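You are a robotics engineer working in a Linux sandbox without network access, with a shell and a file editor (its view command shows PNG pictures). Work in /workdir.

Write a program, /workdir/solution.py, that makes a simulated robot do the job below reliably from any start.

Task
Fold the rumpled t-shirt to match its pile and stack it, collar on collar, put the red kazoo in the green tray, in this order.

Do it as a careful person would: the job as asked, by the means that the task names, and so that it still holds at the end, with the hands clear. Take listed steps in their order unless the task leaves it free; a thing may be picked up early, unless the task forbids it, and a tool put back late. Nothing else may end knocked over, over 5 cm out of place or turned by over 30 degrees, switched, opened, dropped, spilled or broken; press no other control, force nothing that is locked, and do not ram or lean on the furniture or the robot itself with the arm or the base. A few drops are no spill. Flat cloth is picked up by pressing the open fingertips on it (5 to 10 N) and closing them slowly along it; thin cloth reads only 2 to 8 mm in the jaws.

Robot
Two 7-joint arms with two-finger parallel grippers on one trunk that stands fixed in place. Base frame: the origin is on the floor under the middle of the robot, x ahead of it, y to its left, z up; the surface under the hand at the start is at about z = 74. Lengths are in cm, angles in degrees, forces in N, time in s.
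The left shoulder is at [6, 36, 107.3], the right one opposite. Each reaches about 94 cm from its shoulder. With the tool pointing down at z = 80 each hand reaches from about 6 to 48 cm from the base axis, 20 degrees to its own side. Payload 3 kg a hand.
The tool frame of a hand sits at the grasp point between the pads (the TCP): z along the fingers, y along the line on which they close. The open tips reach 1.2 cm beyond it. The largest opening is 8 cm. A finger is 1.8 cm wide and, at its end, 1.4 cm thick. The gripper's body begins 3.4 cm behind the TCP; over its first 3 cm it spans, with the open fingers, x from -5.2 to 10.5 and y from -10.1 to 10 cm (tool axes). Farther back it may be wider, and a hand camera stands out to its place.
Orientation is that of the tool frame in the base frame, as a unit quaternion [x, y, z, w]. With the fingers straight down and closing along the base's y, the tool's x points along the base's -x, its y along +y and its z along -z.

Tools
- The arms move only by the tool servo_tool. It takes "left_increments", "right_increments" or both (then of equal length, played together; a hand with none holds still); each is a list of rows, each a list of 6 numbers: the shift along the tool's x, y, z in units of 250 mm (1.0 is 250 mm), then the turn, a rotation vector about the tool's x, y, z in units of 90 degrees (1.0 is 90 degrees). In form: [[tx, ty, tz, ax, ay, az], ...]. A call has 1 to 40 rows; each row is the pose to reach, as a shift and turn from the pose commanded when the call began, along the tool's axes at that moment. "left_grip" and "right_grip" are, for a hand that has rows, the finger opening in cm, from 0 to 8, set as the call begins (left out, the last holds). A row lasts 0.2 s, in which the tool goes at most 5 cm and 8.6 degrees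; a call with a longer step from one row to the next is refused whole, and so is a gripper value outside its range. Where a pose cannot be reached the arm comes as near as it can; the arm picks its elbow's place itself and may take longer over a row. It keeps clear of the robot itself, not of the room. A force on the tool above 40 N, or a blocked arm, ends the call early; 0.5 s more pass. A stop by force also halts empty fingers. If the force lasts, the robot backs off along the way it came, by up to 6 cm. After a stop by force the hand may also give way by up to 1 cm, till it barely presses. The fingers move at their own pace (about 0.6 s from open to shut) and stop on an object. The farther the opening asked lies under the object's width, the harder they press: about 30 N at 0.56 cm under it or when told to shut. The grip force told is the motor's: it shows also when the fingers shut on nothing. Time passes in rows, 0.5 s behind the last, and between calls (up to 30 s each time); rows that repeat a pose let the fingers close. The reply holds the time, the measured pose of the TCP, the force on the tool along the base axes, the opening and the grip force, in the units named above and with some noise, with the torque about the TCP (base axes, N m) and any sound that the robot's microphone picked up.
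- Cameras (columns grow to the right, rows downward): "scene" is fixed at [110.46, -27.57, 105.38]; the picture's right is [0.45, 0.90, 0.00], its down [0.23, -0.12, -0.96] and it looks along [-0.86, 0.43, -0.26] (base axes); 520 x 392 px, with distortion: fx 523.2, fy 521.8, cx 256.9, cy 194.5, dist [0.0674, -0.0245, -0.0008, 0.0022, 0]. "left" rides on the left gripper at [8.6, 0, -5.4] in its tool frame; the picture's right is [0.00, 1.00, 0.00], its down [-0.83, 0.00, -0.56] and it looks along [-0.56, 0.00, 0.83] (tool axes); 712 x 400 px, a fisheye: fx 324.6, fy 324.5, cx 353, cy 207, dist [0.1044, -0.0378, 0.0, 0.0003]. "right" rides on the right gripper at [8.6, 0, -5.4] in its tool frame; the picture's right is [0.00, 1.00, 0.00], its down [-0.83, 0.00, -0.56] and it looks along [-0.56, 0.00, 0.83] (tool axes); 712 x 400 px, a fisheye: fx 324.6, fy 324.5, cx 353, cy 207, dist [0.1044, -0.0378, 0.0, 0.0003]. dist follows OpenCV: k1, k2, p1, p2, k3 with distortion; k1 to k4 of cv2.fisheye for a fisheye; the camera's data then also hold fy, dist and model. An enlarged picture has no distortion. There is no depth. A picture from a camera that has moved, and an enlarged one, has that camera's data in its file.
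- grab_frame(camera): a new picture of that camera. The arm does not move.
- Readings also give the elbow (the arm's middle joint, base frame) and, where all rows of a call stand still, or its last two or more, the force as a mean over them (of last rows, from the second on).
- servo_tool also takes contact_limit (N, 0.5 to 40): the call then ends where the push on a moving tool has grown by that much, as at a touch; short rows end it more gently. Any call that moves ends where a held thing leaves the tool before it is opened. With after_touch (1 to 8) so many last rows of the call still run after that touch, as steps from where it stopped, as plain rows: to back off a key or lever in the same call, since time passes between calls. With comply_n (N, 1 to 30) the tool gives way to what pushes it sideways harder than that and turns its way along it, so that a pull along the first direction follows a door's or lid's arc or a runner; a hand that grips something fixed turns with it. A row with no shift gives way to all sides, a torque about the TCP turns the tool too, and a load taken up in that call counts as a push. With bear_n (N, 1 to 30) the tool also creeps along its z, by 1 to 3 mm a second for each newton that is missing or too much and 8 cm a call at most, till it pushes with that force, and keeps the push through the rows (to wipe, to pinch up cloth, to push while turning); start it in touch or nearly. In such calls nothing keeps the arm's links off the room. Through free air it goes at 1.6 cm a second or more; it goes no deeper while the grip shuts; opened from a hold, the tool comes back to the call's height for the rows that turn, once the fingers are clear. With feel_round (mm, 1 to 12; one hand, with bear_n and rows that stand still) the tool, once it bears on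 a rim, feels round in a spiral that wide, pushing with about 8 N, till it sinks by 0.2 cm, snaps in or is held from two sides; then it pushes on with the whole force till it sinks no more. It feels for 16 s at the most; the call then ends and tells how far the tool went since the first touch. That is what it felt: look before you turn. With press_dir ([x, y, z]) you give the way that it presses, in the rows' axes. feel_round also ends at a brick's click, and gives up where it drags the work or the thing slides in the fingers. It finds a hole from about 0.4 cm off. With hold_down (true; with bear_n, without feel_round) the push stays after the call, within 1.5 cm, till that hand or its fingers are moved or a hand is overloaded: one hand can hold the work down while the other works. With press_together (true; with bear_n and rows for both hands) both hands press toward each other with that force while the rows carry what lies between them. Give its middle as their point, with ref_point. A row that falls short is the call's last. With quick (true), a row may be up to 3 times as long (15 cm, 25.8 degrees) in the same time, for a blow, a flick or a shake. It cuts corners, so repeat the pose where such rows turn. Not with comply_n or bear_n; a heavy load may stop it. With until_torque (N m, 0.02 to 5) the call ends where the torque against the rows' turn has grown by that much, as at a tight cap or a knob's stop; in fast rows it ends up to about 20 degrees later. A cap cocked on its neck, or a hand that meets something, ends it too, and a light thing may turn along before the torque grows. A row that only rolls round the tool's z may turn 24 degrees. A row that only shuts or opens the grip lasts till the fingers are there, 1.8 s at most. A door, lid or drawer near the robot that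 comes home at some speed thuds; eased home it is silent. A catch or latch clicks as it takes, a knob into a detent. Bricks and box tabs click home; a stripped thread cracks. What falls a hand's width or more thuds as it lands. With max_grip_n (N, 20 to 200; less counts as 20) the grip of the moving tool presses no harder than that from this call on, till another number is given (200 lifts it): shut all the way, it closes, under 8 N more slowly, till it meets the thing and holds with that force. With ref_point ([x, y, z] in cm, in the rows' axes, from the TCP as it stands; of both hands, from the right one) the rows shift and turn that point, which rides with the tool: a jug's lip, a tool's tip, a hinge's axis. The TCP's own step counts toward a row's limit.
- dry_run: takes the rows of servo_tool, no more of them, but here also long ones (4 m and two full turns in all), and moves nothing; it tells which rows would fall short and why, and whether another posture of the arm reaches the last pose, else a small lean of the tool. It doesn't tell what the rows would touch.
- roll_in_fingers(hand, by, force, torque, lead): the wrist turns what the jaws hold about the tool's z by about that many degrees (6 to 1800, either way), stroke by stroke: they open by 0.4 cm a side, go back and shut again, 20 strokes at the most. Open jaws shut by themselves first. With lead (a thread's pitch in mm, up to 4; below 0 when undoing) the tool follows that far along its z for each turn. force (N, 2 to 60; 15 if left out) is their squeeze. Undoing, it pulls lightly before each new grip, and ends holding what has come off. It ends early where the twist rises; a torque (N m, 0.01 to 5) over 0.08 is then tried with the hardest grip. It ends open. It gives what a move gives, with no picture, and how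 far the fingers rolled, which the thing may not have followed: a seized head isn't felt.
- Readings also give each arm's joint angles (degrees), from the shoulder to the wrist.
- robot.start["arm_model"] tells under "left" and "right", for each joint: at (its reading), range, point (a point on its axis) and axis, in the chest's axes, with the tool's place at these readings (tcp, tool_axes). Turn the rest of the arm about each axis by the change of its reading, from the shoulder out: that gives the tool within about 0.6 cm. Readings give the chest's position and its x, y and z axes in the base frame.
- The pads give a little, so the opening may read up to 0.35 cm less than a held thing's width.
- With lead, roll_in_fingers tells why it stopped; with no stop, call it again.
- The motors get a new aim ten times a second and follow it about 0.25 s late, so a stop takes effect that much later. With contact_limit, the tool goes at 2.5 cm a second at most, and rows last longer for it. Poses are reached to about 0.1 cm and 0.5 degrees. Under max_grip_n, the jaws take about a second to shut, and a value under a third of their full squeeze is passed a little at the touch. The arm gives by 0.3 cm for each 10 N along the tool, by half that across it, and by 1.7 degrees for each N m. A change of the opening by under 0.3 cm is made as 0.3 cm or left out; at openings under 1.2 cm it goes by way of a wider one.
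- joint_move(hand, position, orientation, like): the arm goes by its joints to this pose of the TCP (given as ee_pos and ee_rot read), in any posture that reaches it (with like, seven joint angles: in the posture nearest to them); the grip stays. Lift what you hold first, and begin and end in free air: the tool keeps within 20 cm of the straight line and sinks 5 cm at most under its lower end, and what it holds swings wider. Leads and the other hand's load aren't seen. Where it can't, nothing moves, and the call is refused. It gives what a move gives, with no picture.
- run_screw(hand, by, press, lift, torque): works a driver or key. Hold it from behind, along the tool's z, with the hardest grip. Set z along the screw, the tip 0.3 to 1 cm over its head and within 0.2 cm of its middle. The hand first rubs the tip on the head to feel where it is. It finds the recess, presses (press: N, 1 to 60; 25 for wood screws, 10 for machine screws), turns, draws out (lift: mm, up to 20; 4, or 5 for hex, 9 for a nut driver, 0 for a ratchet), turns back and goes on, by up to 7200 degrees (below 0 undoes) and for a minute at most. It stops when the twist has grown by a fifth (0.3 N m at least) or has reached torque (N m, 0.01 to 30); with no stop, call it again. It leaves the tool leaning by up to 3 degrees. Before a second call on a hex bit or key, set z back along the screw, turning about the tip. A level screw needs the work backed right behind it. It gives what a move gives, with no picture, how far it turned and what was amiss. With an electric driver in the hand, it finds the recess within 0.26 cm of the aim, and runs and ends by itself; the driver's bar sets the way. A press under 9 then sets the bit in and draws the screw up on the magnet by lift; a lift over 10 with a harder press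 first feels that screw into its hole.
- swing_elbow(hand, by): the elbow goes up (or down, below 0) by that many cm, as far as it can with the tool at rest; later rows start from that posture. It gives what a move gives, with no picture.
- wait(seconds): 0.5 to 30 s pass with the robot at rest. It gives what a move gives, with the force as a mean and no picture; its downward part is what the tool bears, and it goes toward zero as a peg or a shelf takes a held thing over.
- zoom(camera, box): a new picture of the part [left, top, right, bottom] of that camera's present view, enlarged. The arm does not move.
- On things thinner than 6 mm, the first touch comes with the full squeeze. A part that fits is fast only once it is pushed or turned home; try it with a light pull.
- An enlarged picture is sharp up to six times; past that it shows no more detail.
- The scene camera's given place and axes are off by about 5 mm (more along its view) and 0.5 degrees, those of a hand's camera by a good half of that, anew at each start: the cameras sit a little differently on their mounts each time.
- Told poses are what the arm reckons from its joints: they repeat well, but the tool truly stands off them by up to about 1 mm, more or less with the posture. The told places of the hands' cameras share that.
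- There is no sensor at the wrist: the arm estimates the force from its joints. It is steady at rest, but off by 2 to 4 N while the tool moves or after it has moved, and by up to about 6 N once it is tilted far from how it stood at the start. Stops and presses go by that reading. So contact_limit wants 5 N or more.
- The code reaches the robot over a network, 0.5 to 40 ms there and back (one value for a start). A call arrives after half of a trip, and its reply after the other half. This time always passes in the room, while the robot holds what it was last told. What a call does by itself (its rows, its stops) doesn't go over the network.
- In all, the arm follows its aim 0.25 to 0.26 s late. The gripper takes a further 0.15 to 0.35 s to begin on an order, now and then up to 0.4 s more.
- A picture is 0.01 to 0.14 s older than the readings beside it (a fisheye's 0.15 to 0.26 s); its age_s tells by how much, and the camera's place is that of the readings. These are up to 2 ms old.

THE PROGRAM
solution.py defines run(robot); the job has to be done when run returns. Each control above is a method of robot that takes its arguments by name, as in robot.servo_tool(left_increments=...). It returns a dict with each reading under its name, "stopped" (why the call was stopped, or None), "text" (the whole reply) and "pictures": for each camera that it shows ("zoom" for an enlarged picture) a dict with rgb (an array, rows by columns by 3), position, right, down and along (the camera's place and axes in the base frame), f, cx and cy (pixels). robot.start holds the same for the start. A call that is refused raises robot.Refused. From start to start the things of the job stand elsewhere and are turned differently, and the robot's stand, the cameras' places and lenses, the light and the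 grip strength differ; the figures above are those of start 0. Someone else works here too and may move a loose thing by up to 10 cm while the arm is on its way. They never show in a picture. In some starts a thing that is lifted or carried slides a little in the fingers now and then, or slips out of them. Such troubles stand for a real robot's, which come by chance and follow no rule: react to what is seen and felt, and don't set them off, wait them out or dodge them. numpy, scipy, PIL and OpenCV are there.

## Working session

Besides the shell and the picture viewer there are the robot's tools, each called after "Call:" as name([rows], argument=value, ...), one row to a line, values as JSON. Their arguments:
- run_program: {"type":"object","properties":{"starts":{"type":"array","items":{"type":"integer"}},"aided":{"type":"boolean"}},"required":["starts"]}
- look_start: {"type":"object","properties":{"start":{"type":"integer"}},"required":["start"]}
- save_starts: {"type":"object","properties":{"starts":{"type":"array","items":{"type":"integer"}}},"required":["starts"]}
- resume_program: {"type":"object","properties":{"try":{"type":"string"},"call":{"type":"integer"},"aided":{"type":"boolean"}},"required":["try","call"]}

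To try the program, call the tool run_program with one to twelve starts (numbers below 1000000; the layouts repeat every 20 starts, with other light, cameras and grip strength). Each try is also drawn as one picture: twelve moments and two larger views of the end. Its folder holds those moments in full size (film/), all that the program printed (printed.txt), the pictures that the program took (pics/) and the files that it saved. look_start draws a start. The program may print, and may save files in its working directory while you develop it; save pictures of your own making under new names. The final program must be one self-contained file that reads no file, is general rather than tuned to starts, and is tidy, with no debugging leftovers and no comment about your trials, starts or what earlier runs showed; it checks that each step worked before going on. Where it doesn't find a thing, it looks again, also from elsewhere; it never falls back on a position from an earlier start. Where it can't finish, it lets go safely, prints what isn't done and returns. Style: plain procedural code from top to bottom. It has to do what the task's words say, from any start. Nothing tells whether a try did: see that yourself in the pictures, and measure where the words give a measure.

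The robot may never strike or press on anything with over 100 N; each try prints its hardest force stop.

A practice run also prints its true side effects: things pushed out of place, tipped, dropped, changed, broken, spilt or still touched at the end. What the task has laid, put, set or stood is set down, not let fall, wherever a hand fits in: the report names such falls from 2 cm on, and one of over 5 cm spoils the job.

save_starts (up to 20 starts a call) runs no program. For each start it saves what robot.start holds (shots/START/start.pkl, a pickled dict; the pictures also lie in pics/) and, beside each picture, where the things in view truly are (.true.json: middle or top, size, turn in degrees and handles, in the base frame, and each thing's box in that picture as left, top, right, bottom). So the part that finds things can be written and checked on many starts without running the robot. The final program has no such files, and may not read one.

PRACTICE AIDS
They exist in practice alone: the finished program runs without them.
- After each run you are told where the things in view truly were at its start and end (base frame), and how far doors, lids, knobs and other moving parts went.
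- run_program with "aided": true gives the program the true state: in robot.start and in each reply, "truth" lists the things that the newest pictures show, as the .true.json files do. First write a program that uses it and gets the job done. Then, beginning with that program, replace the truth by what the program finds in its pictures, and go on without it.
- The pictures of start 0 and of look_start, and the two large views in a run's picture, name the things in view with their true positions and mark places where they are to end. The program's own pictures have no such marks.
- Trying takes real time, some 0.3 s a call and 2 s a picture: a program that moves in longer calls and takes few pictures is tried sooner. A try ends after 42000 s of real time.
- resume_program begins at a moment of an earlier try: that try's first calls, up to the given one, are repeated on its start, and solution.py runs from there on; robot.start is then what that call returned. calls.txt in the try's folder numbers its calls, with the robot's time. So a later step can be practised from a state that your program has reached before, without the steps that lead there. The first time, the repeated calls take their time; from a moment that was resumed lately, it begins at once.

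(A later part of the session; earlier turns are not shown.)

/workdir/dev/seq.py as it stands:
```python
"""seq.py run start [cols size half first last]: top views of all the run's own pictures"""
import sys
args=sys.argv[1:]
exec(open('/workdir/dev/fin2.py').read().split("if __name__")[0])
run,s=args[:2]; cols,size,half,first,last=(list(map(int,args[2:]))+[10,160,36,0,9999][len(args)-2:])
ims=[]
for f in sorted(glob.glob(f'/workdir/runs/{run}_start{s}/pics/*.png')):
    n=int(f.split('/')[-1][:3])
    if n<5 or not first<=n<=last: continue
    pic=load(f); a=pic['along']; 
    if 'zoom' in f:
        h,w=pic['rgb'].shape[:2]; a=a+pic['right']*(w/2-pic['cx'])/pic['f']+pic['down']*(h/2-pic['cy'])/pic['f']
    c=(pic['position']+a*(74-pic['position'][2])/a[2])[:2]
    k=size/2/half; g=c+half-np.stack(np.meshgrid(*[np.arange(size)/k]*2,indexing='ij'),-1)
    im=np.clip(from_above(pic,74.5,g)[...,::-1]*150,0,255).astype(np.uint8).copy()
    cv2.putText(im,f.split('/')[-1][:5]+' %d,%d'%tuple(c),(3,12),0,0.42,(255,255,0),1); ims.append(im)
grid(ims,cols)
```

Call:
run_program(starts=[300,302,304,305,307,308,309,310,312,314,315,319])

```text
start 300: the program ran to its end; ended at 706 s after 302 calls; force stops 0; side effects: none; picture: runs/025_start300/film.png
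truly, at the start (base frame, cm): orange t-shirt middle [54.5, -11.5, 76.8], its own corners (two of the hem, then the upper outer ends) [[56.6, -5.3, 74.2], [47.7, -7.8, 74.2], [44.9, -10.6, 74.1], [62.9, -7.5, 74.1]], the middle of its top edge [51.8, -21.4, 74.2], 20% lying open; red kazoo middle [51.7, 24.0, 75.3], turned 79.0 degrees; green tray top [36.9, 21.5, 74.5], turned -88.0 degrees; blue kazoo middle [57.5, 24.2, 75.3], turned -96.0 degrees; green tray middle [36.9, 21.5, 75.2], turned -88.0 degrees; folded orange t-shirt middle [51.6, -49.2, 77.9], turned -99.0 degrees; folded orange t-shirt middle [52.1, -49.9, 75.8], turned -102.0 degrees; shirt board middle [52.2, -49.7, 74.4], turned -100.0 degrees
truly, at the end (base frame, cm): orange t-shirt middle [50.0, -47.8, 80.1], its own corners (two of the hem, then the upper outer ends) [[59.0, -41.6, 79.6], [56.8, -56.0, 79.6], [54.0, -44.8, 79.5], [52.8, -52.2, 79.9]], the middle of its top edge [61.1, -49.1, 79.1], 29% lying open; red kazoo middle [37.0, 21.8, 75.8], turned 90.0 degrees; green tray top [36.9, 21.5, 74.5], turned -88.0 degrees; folded orange t-shirt middle [51.6, -49.2, 77.9], turned -99.0 degrees; folded orange t-shirt middle [52.1, -49.9, 75.8], turned -102.0 degrees; green tray middle [36.9, 21.5, 75.2], turned -88.0 degrees; shirt board middle [52.2, -49.7, 74.4], turned -100.0 degrees; blue kazoo middle [57.5, 24.2, 75.3], turned -96.0 degrees

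start 302: the program ran to its end; ended at 396 s after 175 calls; force stops 0; side effects: none; picture: runs/025_start302/film.png
truly, at the start (base frame, cm): orange t-shirt middle [64.8, -31.0, 76.7], its own corners (two of the hem, then the upper outer ends) [[64.9, -30.0, 74.1], [61.8, -34.9, 74.1], [59.5, -38.2, 74.2], [70.0, -23.4, 74.1]], the middle of its top edge [54.9, -34.9, 74.3], 24% lying open; red kazoo middle [59.6, 5.9, 75.3], turned 67.0 degrees; green tray top [45.9, 5.9, 74.5], turned -84.0 degrees; green tray middle [45.9, 5.9, 75.2], turned -84.0 degrees; blue kazoo middle [68.5, 4.3, 75.3], turned -120.0 degrees
truly, at the end (base frame, cm): orange t-shirt middle [57.2, -72.6, 80.2], its own corners (two of the hem, then the upper outer ends) [[69.5, -69.4, 79.7], [66.9, -78.4, 80.4], [59.1, -72.7, 79.4], [58.1, -77.0, 80.2]], the middle of its top edge [66.2, -76.0, 80.2], 29% lying open; red kazoo middle [45.7, 6.5, 75.8], turned 95.0 degrees; green tray top [45.9, 5.9, 74.5], turned -84.0 degrees

start 304: the program ran to its end; ended at 247 s after 112 calls; force stops 0; side effects: none; picture: runs/025_start304/film.png
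truly, at the start (base frame, cm): orange t-shirt middle [55.0, -11.1, 76.7], its own corners (two of the hem, then the upper outer ends) [[55.2, -10.1, 74.1], [51.5, -14.6, 74.1], [48.9, -17.7, 74.2], [60.9, -4.1, 74.1]], the middle of its top edge [44.6, -13.9, 74.3], 24% lying open; red kazoo middle [48.5, 29.0, 75.3], turned 107.0 degrees; green tray top [35.1, 20.1, 74.5], turned -92.0 degrees; blue kazoo middle [56.3, 23.6, 75.3], turned -109.0 degrees; green tray middle [35.1, 20.1, 75.2], turned -92.0 degrees; folded orange t-shirt middle [49.3, -48.8, 77.9], turned -56.0 degrees; folded orange t-shirt middle [50.1, -48.9, 75.8], turned -59.0 degrees; shirt board middle [50.0, -48.7, 74.4], turned -58.0 degrees
truly, at the end (base frame, cm): orange t-shirt middle [49.5, -49.0, 80.2], its own corners (two of the hem, then the upper outer ends) [[54.4, -41.5, 79.6], [58.4, -49.9, 80.0], [52.1, -48.5, 79.4], [55.7, -48.5, 80.7]], the middle of its top edge [60.1, -44.8, 78.6], 29% lying open; red kazoo middle [34.9, 19.8, 75.8], turned 91.0 degrees; green tray top [35.1, 20.1, 74.5], turned -92.0 degrees; folded orange t-shirt middle [48.8, -49.3, 77.9], turned -56.0 degrees; folded orange t-shirt middle [49.9, -49.1, 75.8], turned -59.0 degrees; shirt board middle [50.0, -48.7, 74.4], turned -58.0 degrees; green tray middle [35.1, 20.1, 75.2], turned -92.0 degrees; blue kazoo middle [56.3, 23.6, 75.3], turned -109.0 degrees

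start 305: the program ran to its end; ended at 247 s after 114 calls; force stops 0; side effects: none; picture: runs/025_start305/film.png
truly, at the start (base frame, cm): orange t-shirt middle [53.0, -13.9, 76.7], its own corners (two of the hem, then the upper outer ends) [[52.9, -15.0, 74.1], [56.4, -10.3, 74.1], [58.9, -7.2, 74.2], [47.4, -21.1, 74.1]], the middle of its top edge [63.3, -10.8, 74.3], 24% lying open; red kazoo middle [49.8, 19.9, 75.3], turned 109.0 degrees; green tray top [36.5, 20.1, 74.5], turned -97.0 degrees; green tray middle [36.5, 20.1, 75.2], turned -97.0 degrees; blue kazoo middle [59.7, 25.3, 75.3], turned -92.0 degrees; folded orange t-shirt middle [49.0, -52.7, 77.9], turned -58.0 degrees; folded orange t-shirt middle [49.8, -52.9, 75.8], turned -60.0 degrees; shirt board middle [49.8, -52.7, 74.4], turned -59.0 degrees
truly, at the end (base frame, cm): orange t-shirt middle [48.1, -53.1, 80.2], its own corners (two of the hem, then the upper outer ends) [[52.4, -45.8, 79.8], [54.1, -50.1, 79.7], [49.7, -47.6, 79.9], [54.0, -56.3, 80.7]], the middle of its top edge [58.1, -49.6, 79.1], 28% lying open; red kazoo middle [36.3, 20.6, 75.8], turned 83.0 degrees; green tray top [36.5, 20.1, 74.5], turned -98.0 degrees; folded orange t-shirt middle [49.0, -52.8, 77.9], turned -58.0 degrees; folded orange t-shirt middle [49.8, -52.9, 75.8], turned -60.0 degrees; shirt board middle [49.8, -52.7, 74.4], turned -59.0 degrees; green tray middle [36.5, 20.1, 75.2], turned -98.0 degrees; blue kazoo middle [59.7, 25.3, 75.3], turned -92.0 degrees

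start 307: the program ran to its end; ended at 425 s after 186 calls; force stops 0; side effects: none; picture: runs/025_start307/film.png
truly, at the start (base frame, cm): orange t-shirt middle [53.3, -16.7, 76.8], its own corners (two of the hem, then the upper outer ends) [[48.4, -12.3, 74.2], [47.2, -21.4, 74.2], [48.7, -25.1, 74.1], [53.0, -7.4, 74.1]], the middle of its top edge [61.3, -23.0, 74.2], 20% lying open; red kazoo middle [50.5, 21.0, 75.3], turned -90.0 degrees; green tray top [40.0, 15.1, 74.5], turned -76.0 degrees; blue kazoo middle [57.1, 16.9, 75.3], turned -97.0 degrees; green tray middle [40.0, 15.1, 75.2], turned -76.0 degrees; folded orange t-shirt middle [46.6, -49.6, 77.9], turned -58.0 degrees; folded orange t-shirt middle [47.4, -49.7, 75.8], turned -61.0 degrees; shirt board middle [47.4, -49.5, 74.4], turned -59.0 degrees
truly, at the end (base frame, cm): orange t-shirt middle [47.0, -50.1, 80.2], its own corners (two of the hem, then the upper outer ends) [[52.6, -44.7, 79.7], [53.9, -47.7, 80.3], [50.2, -45.4, 80.7], [53.0, -50.0, 79.8]], the middle of its top edge [57.8, -47.2, 79.1], 27% lying open; red kazoo middle [40.1, 14.1, 75.8], turned -83.0 degrees; green tray top [40.0, 15.1, 74.5], turned -76.0 degrees; folded orange t-shirt middle [46.6, -49.7, 77.9], turned -58.0 degrees; folded orange t-shirt middle [47.4, -49.8, 75.8], turned -61.0 degrees; shirt board middle [47.4, -49.5, 74.4], turned -59.0 degrees; green tray middle [40.0, 15.1, 75.2], turned -76.0 degrees; blue kazoo middle [56.9, 16.1, 75.3], turned -96.0 degrees

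start 308: the program ran to its end; ended at 194 s after 88 calls; force stops 0; side effects: none; picture: runs/025_start308/film.png
truly, at the start (base frame, cm): orange t-shirt middle [53.6, -14.1, 76.7], its own corners (two of the hem, then the upper outer ends) [[53.8, -15.2, 74.1], [55.5, -9.6, 74.1], [56.8, -5.8, 74.2], [50.7, -22.9, 74.1]], the middle of its top edge [62.2, -7.7, 74.3], 25% lying open; red kazoo middle [50.8, 24.4, 75.3], turned -91.0 degrees; green tray top [40.1, 20.9, 74.5], turned -105.0 degrees; blue kazoo middle [58.1, 25.7, 75.3], turned -94.0 degrees; folded orange t-shirt middle [47.4, -45.1, 77.9], turned -113.0 degrees; green tray middle [40.1, 20.9, 75.2], turned -105.0 degrees; folded orange t-shirt middle [47.7, -45.8, 75.8], turned -115.0 degrees; shirt board middle [47.9, -45.7, 74.4], turned -114.0 degrees
truly, at the end (base frame, cm): orange t-shirt middle [47.0, -45.4, 80.2], its own corners (two of the hem, then the upper outer ends) [[55.9, -47.9, 80.5], [53.7, -50.4, 79.8], [49.9, -48.6, 79.7], [47.2, -49.7, 80.3]], the middle of its top edge [57.9, -49.0, 79.9], 27% lying open; red kazoo middle [39.9, 21.0, 75.8], turned -103.0 degrees; green tray top [40.1, 20.9, 74.5], turned -105.0 degrees; folded orange t-shirt middle [47.4, -45.1, 77.9], turned -113.0 degrees; folded orange t-shirt middle [47.7, -45.8, 75.8], turned -115.0 degrees; shirt board middle [47.9, -45.7, 74.4], turned -114.0 degrees; green tray middle [40.1, 20.9, 75.2], turned -105.0 degrees; blue kazoo middle [58.1, 25.7, 75.3], turned -94.0 degrees

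start 309: the program ran to its end; ended at 597 s after 252 calls; force stops 2, the hardest at 40 N; side effects: none; picture: runs/025_start309/film.png
truly, at the start (base frame, cm): orange t-shirt middle [50.2, -6.3, 76.7], its own corners (two of the hem, then the upper outer ends) [[50.5, -5.3, 74.1], [46.2, -9.2, 74.1], [43.2, -11.9, 74.2], [57.1, -0.2, 74.1]], the middle of its top edge [39.5, -7.5, 74.3], 24% lying open; red kazoo middle [44.9, 26.8, 75.3], turned -70.0 degrees; green tray top [32.0, 22.8, 74.5], turned -71.0 degrees; blue kazoo middle [54.5, 28.2, 75.3], turned -83.0 degrees; green tray middle [32.0, 22.8, 75.2], turned -71.0 degrees; folded orange t-shirt middle [42.3, -36.2, 77.9], turned -72.0 degrees; folded orange t-shirt middle [43.0, -36.5, 75.8], turned -74.0 degrees; shirt board middle [43.0, -36.3, 74.4], turned -73.0 degrees
truly, at the end (base frame, cm): orange t-shirt middle [42.4, -36.9, 80.2], its own corners (two of the hem, then the upper outer ends) [[49.3, -31.9, 79.9], [50.1, -37.6, 79.7], [45.5, -36.0, 79.4], [46.6, -38.5, 80.1]], the middle of its top edge [53.5, -36.6, 79.1], 28% lying open; red kazoo middle [31.8, 23.7, 75.8], turned -69.0 degrees; green tray top [31.9, 23.1, 74.5], turned -72.0 degrees; folded orange t-shirt middle [42.3, -36.2, 77.9], turned -72.0 degrees; folded orange t-shirt middle [43.0, -36.5, 75.8], turned -74.0 degrees; shirt board middle [43.0, -36.3, 74.4], turned -73.0 degrees; green tray middle [31.9, 23.1, 75.2], turned -72.0 degrees; blue kazoo middle [54.3, 28.2, 75.3], turned -85.0 degrees

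start 310: the program ran to its end; ended at 406 s after 180 calls; force stops 0; side effects: none; picture: runs/025_start310/film.png
truly, at the start (base frame, cm): orange t-shirt middle [60.2, -11.3, 76.7], its own corners (two of the hem, then the upper outer ends) [[60.6, -10.3, 74.1], [56.2, -14.2, 74.1], [53.1, -16.8, 74.2], [67.2, -5.3, 74.1]], the middle of its top edge [49.5, -12.4, 74.3], 24% lying open; red kazoo middle [54.1, 23.5, 75.3], turned -86.0 degrees; green tray top [41.0, 20.8, 74.5], turned -83.0 degrees; green tray middle [41.0, 20.8, 75.2], turned -83.0 degrees; blue kazoo middle [63.7, 22.7, 75.3], turned -93.0 degrees; folded orange t-shirt middle [51.9, -49.5, 77.9], turned -70.0 degrees; folded orange t-shirt middle [52.7, -49.8, 75.8], turned -72.0 degrees; shirt board middle [52.7, -49.6, 74.4], turned -71.0 degrees
truly, at the end (base frame, cm): orange t-shirt middle [52.1, -50.1, 80.3], its own corners (two of the hem, then the upper outer ends) [[59.2, -41.1, 80.2], [61.8, -50.0, 80.1], [54.3, -47.8, 80.0], [53.5, -53.6, 81.3]], the middle of its top edge [62.1, -47.3, 79.6], 27% lying open; red kazoo middle [40.3, 20.4, 75.8], turned -80.0 degrees; green tray top [41.0, 20.8, 74.5], turned -83.0 degrees; folded orange t-shirt middle [51.9, -49.5, 77.9], turned -70.0 degrees; folded orange t-shirt middle [52.7, -49.8, 75.8], turned -72.0 degrees; green tray middle [41.0, 20.8, 75.2], turned -83.0 degrees; shirt board middle [52.7, -49.6, 74.4], turned -71.0 degrees; blue kazoo middle [63.7, 22.7, 75.3], turned -93.0 degrees

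start 312: the program ran to its end; ended at 329 s after 141 calls; force stops 0; side effects: none; picture: runs/025_start312/film.png
truly, at the start (base frame, cm): orange t-shirt middle [53.0, -12.2, 76.8], its own corners (two of the hem, then the upper outer ends) [[46.6, -10.8, 74.2], [50.1, -19.3, 74.2], [53.3, -21.8, 74.1], [48.0, -4.3, 74.1]], the middle of its top edge [63.1, -13.5, 74.2], 20% lying open; red kazoo middle [49.2, 29.0, 75.3], turned -106.0 degrees; green tray top [36.6, 25.6, 74.5], turned -90.0 degrees; green tray middle [36.6, 25.6, 75.2], turned -90.0 degrees; blue kazoo middle [58.7, 22.9, 75.3], turned -81.0 degrees
truly, at the end (base frame, cm): orange t-shirt middle [46.1, -52.6, 80.2], its own corners (two of the hem, then the upper outer ends) [[52.7, -54.8, 79.8], [50.7, -57.8, 79.7], [52.0, -51.9, 80.3], [50.1, -58.7, 80.1]], the middle of its top edge [55.0, -59.8, 79.1], 28% lying open; red kazoo middle [36.4, 25.5, 75.8], turned -91.0 degrees; green tray top [36.6, 25.6, 74.5], turned -90.0 degrees; folded orange t-shirt middle [46.7, -53.0, 77.9], turned -123.0 degrees; green tray middle [36.6, 25.6, 75.2], turned -90.0 degrees; folded orange t-shirt middle [46.9, -53.8, 75.8], turned -125.0 degrees; shirt board middle [47.1, -53.6, 74.4], turned -124.0 degrees; blue kazoo middle [58.3, 22.1, 75.3], turned -86.0 degrees

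start 314: the program ran to its end; ended at 223 s after 98 calls; force stops 0; side effects: none; picture: runs/025_start314/film.png
truly, at the start (base frame, cm): orange t-shirt middle [53.1, -6.9, 76.8], its own corners (two of the hem, then the upper outer ends) [[47.1, -4.2, 74.2], [48.7, -13.3, 74.2], [51.3, -16.4, 74.1], [49.9, 1.8, 74.1]], the middle of its top edge [62.6, -10.5, 74.2], 20% lying open; red kazoo middle [48.7, 33.0, 75.3], turned -45.0 degrees; green tray top [36.2, 29.8, 74.5], turned -85.0 degrees; blue kazoo middle [59.2, 30.7, 75.3], turned -96.0 degrees; green tray middle [36.2, 29.8, 75.2], turned -85.0 degrees; folded orange t-shirt middle [46.9, -37.7, 77.9], turned -83.0 degrees; folded orange t-shirt middle [47.6, -38.2, 75.8], turned -86.0 degrees; shirt board middle [47.6, -38.0, 74.4], turned -84.0 degrees
truly, at the end (base frame, cm): orange t-shirt middle [46.3, -37.8, 80.3], its own corners (two of the hem, then the upper outer ends) [[54.3, -34.5, 79.9], [53.6, -38.9, 79.7], [52.4, -37.4, 80.1], [48.7, -42.8, 80.9]], the middle of its top edge [57.3, -36.4, 79.1], 27% lying open; red kazoo middle [36.4, 29.9, 75.8], turned -85.0 degrees; green tray top [36.2, 29.8, 74.5], turned -85.0 degrees; folded orange t-shirt middle [46.9, -37.7, 77.9], turned -83.0 degrees; folded orange t-shirt middle [47.6, -38.2, 75.8], turned -86.0 degrees; green tray middle [36.2, 29.8, 75.2], turned -85.0 degrees; shirt board middle [47.6, -38.0, 74.4], turned -84.0 degrees; blue kazoo middle [59.2, 30.7, 75.3], turned -96.0 degrees

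start 315: the program ran to its end; ended at 231 s after 106 calls; force stops 2, the hardest at 40 N; side effects: none; picture: runs/025_start315/film.png
truly, at the start (base frame, cm): orange t-shirt middle [48.3, -13.3, 76.8], its own corners (two of the hem, then the upper outer ends) [[44.7, -18.8, 74.2], [53.9, -18.7, 74.2], [57.3, -16.6, 74.1], [39.1, -15.0, 74.1]], the middle of its top edge [53.4, -4.5, 74.2], 20% lying open; red kazoo middle [46.0, 25.6, 75.3], turned -96.0 degrees; green tray top [33.9, 25.2, 74.5], turned -109.0 degrees; blue kazoo middle [54.8, 25.2, 75.3], turned -92.0 degrees; green tray middle [33.9, 25.2, 75.2], turned -109.0 degrees; folded orange t-shirt middle [44.3, -50.9, 77.9], turned -83.0 degrees
truly, at the end (base frame, cm): orange t-shirt middle [44.0, -51.0, 80.2], its own corners (two of the hem, then the upper outer ends) [[53.9, -48.6, 79.5], [52.0, -52.5, 80.0], [45.8, -47.9, 79.8], [48.3, -55.2, 80.7]], the middle of its top edge [54.5, -49.7, 79.7], 26% lying open; red kazoo middle [34.0, 25.4, 75.8], turned -108.0 degrees; green tray top [33.9, 25.2, 74.5], turned -109.0 degrees; folded orange t-shirt middle [44.3, -50.9, 77.9], turned -83.0 degrees; folded orange t-shirt middle [44.9, -51.3, 75.8], turned -85.0 degrees; green tray middle [33.9, 25.2, 75.2], turned -109.0 degrees; shirt board middle [45.0, -51.1, 74.4], turned -84.0 degrees; blue kazoo middle [54.8, 25.2, 75.3], turned -92.0 degrees

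start 319: the program ran to its end; ended at 223 s after 105 calls; force stops 0; side effects: none; picture: runs/025_start319/film.png
truly, at the start (base frame, cm): orange t-shirt middle [58.3, -16.0, 76.7], its own corners (two of the hem, then the upper outer ends) [[57.5, -15.3, 74.1], [59.7, -20.7, 74.1], [61.0, -24.5, 74.2], [55.1, -7.4, 74.1]], the middle of its top edge [55.7, -26.4, 74.3], 24% lying open; red kazoo middle [56.6, 22.0, 75.3], turned 110.0 degrees; green tray top [43.6, 17.3, 74.5], turned -73.0 degrees; blue kazoo middle [64.7, 21.5, 75.3], turned -101.0 degrees; green tray middle [43.6, 17.3, 75.2], turned -73.0 degrees; folded orange t-shirt middle [52.8, -48.6, 77.9], turned -70.0 degrees; folded orange t-shirt middle [53.6, -48.9, 75.8], turned -72.0 degrees; shirt board middle [53.6, -48.7, 74.4], turned -71.0 degrees
truly, at the end (base frame, cm): orange t-shirt middle [52.3, -48.3, 80.2], its own corners (two of the hem, then the upper outer ends) [[57.8, -43.9, 79.8], [60.2, -45.0, 79.6], [53.7, -46.8, 79.4], [56.2, -50.4, 80.9]], the middle of its top edge [63.4, -45.8, 79.1], 27% lying open; red kazoo middle [43.4, 17.5, 75.8], turned 107.0 degrees; green tray top [43.6, 17.3, 74.5], turned -73.0 degrees; folded orange t-shirt middle [52.8, -48.6, 77.9], turned -70.0 degrees; folded orange t-shirt middle [53.6, -48.9, 75.8], turned -72.0 degrees; shirt board middle [53.5, -48.7, 74.4], turned -71.0 degrees; green tray middle [43.6, 17.3, 75.2], turned -73.0 degrees; blue kazoo middle [64.7, 21.5, 75.3], turned -101.0 degrees
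```

```bash
cd /workdir; for d in runs/025_start*; do echo "$d: $(cat $d/printed.txt)"; done; python dev/fin2.py 025 300,302,304,305,307,308,309,310,312,314,315,319; cp dev/t.png dev/t1.png; python dev/fin3.py 025 300,302,304,305,307,308,309,310,312,314,315,319
```

```text
runs/025_start300: 
runs/025_start302: 
runs/025_start304: 
runs/025_start305: 
runs/025_start307: 
runs/025_start308: 
runs/025_start309: 
runs/025_start310: 
runs/025_start312: 
runs/025_start314: 
runs/025_start315: 
runs/025_start319: 
300 pile [ 51.3 -49.2] -8 22.5 19.2 top 78.7 moved [-0.1 -0.1] -1 beyond: collar -0.2 fold 0.9 left 2.0 right -0.2
302 pile [ 56.5 -72.9] -15 22.0 18.6 top 79.0 moved [0.1 0.3] -1 beyond: collar 0.6 fold -0.9 left 1.4 right 0.7
304 pile [ 48.9 -49.4] 34 22.6 18.5 top 79.1 moved [-0.4 -0.4] 0 beyond: collar 1.3 fold -1.0 left 0.8 right 1.1
305 pile [ 48.3 -52.8] 32 22.3 18.7 top 78.2 moved [-0.2 -0.1] 0 beyond: collar 0.1 fold 0.1 left 1.6 right 0.7
307 pile [ 46.4 -49.9] 32 22.0 18.5 top 78.1 moved [-0.   0.1] 0 beyond: collar 0.8 fold -0.3 left -0.4 right 1.6
308 pile [ 46.8 -45.3] -22 22.3 18.7 top 78.5 moved [-0.2 -0.2] 2 beyond: collar 0.9 fold -1.1 left 0.5 right 0.1
309 pile [ 41.9 -35.9] 18 22.7 19.2 top 78.0 moved [ 0.  -0.1] 0 beyond: collar 1.0 fold -0.1 left 0.5 right 1.8
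310 pile [ 51.7 -49.5] 20 22.3 18.8 top 79.1 moved [-0.3  0. ] 0 beyond: collar 0.9 fold -0.9 left 0.2 right 2.3
312 pile [ 46.6 -53.2] -33 22.1 18.6 top 78.4 moved [0.  0.2] 0 beyond: collar 0.9 fold 0.2 left 0.5 right 0.1
314 pile [ 46.8 -37.8] 7 21.9 18.6 top 78.7 moved [-0. -0.] 0 beyond: collar 0.4 fold -0.6 left 0.6 right 0.6
315 pile [ 44.3 -51.5] 8 22.0 18.6 top 78.7 moved [-0.1 -0.2] 1 beyond: collar -0.0 fold -1.0 left 0.4 right 0.1
319 pile [ 52.8 -49. ] 20 21.9 18.5 top 78.6 moved [-0.1  0.1] 0 beyond: collar 1.0 fold -0.9 left 0.8 right 0.5
300 packet 24.1 x 20.6 label [0.2 1.3] off [-0.3  0.8] turn 5 miss 2.1 out 0.8 disc 0.39
302 packet 21.2 x 18.4 label [-1.2 -0. ] off [ 1.  -0.3] turn -2 miss 1.5 out 1.0 disc 0.34
304 packet 22.6 x 19.5 label [-0.5  0.5] off [ 1.4 -0.6] turn -9 miss 2.9 out 0.0 disc 0.41
305 packet 23.5 x 18.2 label [-0.1  0.4] off [ 0.3 -0.6] turn -2 miss 1.0 out 0.3 disc 0.38
307 packet 23.4 x 16.9 label [-0.1 -0.1] off [ 1.4 -1.6] turn -6 miss 2.8 out 0.0 disc 0.32
308 packet 21.8 x 18.2 label [-0.9  0.2] off [1.1 0.5] turn 6 miss 2.1 out 0.0 disc 0.42
309 packet 23.1 x 18.7 label [-0.2 -0.8] off [ 1.  -1.4] turn -5 miss 2.4 out 0.0 disc 0.32
310 packet 22.1 x 18.5 label [-0.8  1. ] off [ 0.9 -1.2] turn -6 miss 2.3 out 0.0 disc 0.37
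312 packet 24.3 x 17.7 label [ 0.4 -0.5] off [0.5 0. ] turn 1 miss 1.0 out 0.0 disc 0.36
314 packet 22.7 x 18.5 label [-0.5  1.6] off [ 0.7 -0.5] turn -1 miss 0.7 out 0.0 disc 0.36
315 packet 22.0 x 18.4 label [-0.8  1.4] off [ 0.5 -0. ] turn 0 miss 0.4 out 0.0 disc 0.38
319 packet 22.3 x 17.8 label [-0.6  1. ] off [ 0.6 -0.7] turn -0 miss 0.8 out 0.0 disc 0.39
```

View /workdir/dev/t1.png

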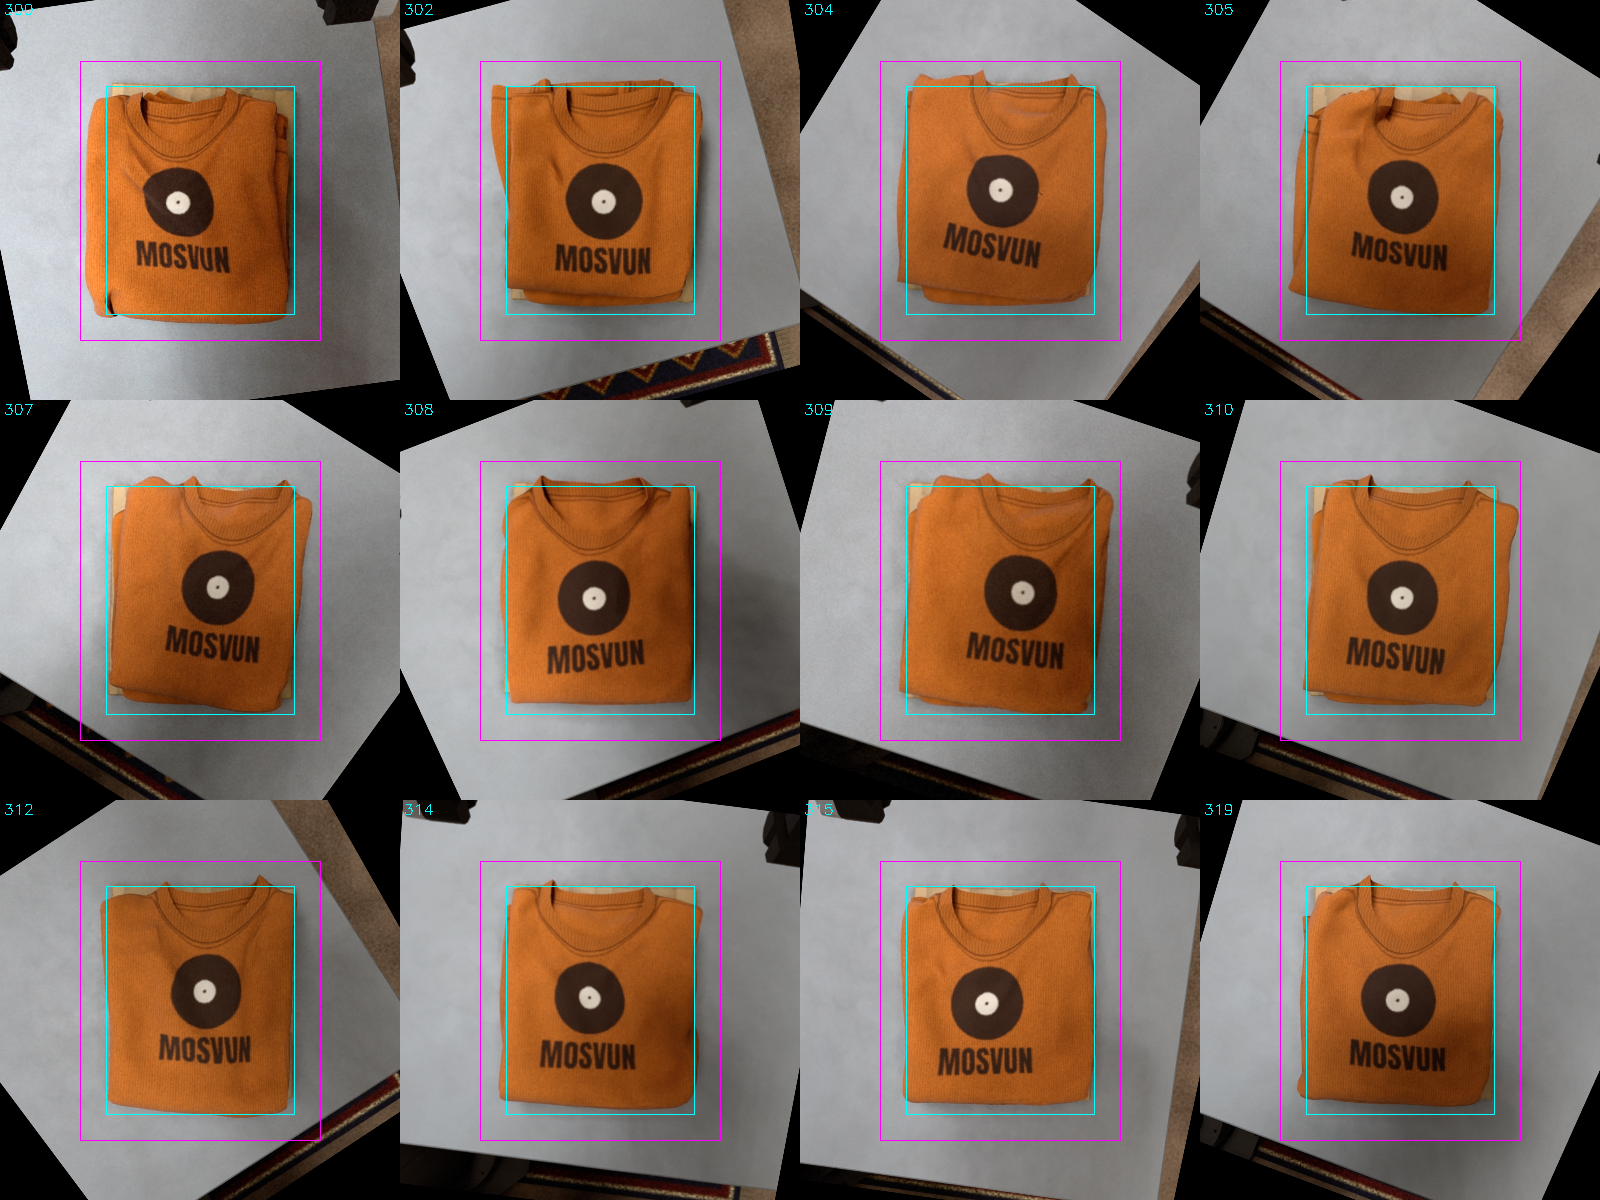

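```bash
cd /workdir; python dev/seq.py 025 300 12 150 36; cp dev/t.png dev/ta.png; python dev/seq.py 025 309 12 150 36; cp dev/t.png dev/tb.png;  python dev/seq.py 025 307 12 150 36; cp dev/t.png dev/tc.png; python dev/seq.py 025 310 12 150 36; cp dev/t.png dev/td.png; python dev/seq.py 025 302 12 150 36; cp dev/t.png dev/te.png; python dev/seq.py 025 312 12 150 36; cp dev/t.png dev/tf.png; python -c "
import cv2,numpy as np
r=lambda s:np.vstack([np.pad(cv2.imread(f'dev/t{c}.png'),((0,12),(0,0),(0,0)),constant_values=255) for c in s])
cv2.imwrite('dev/t.png',r('ab')); cv2.imwrite('dev/t1.png',r('cdef'))"
```

```text
(no output)
```

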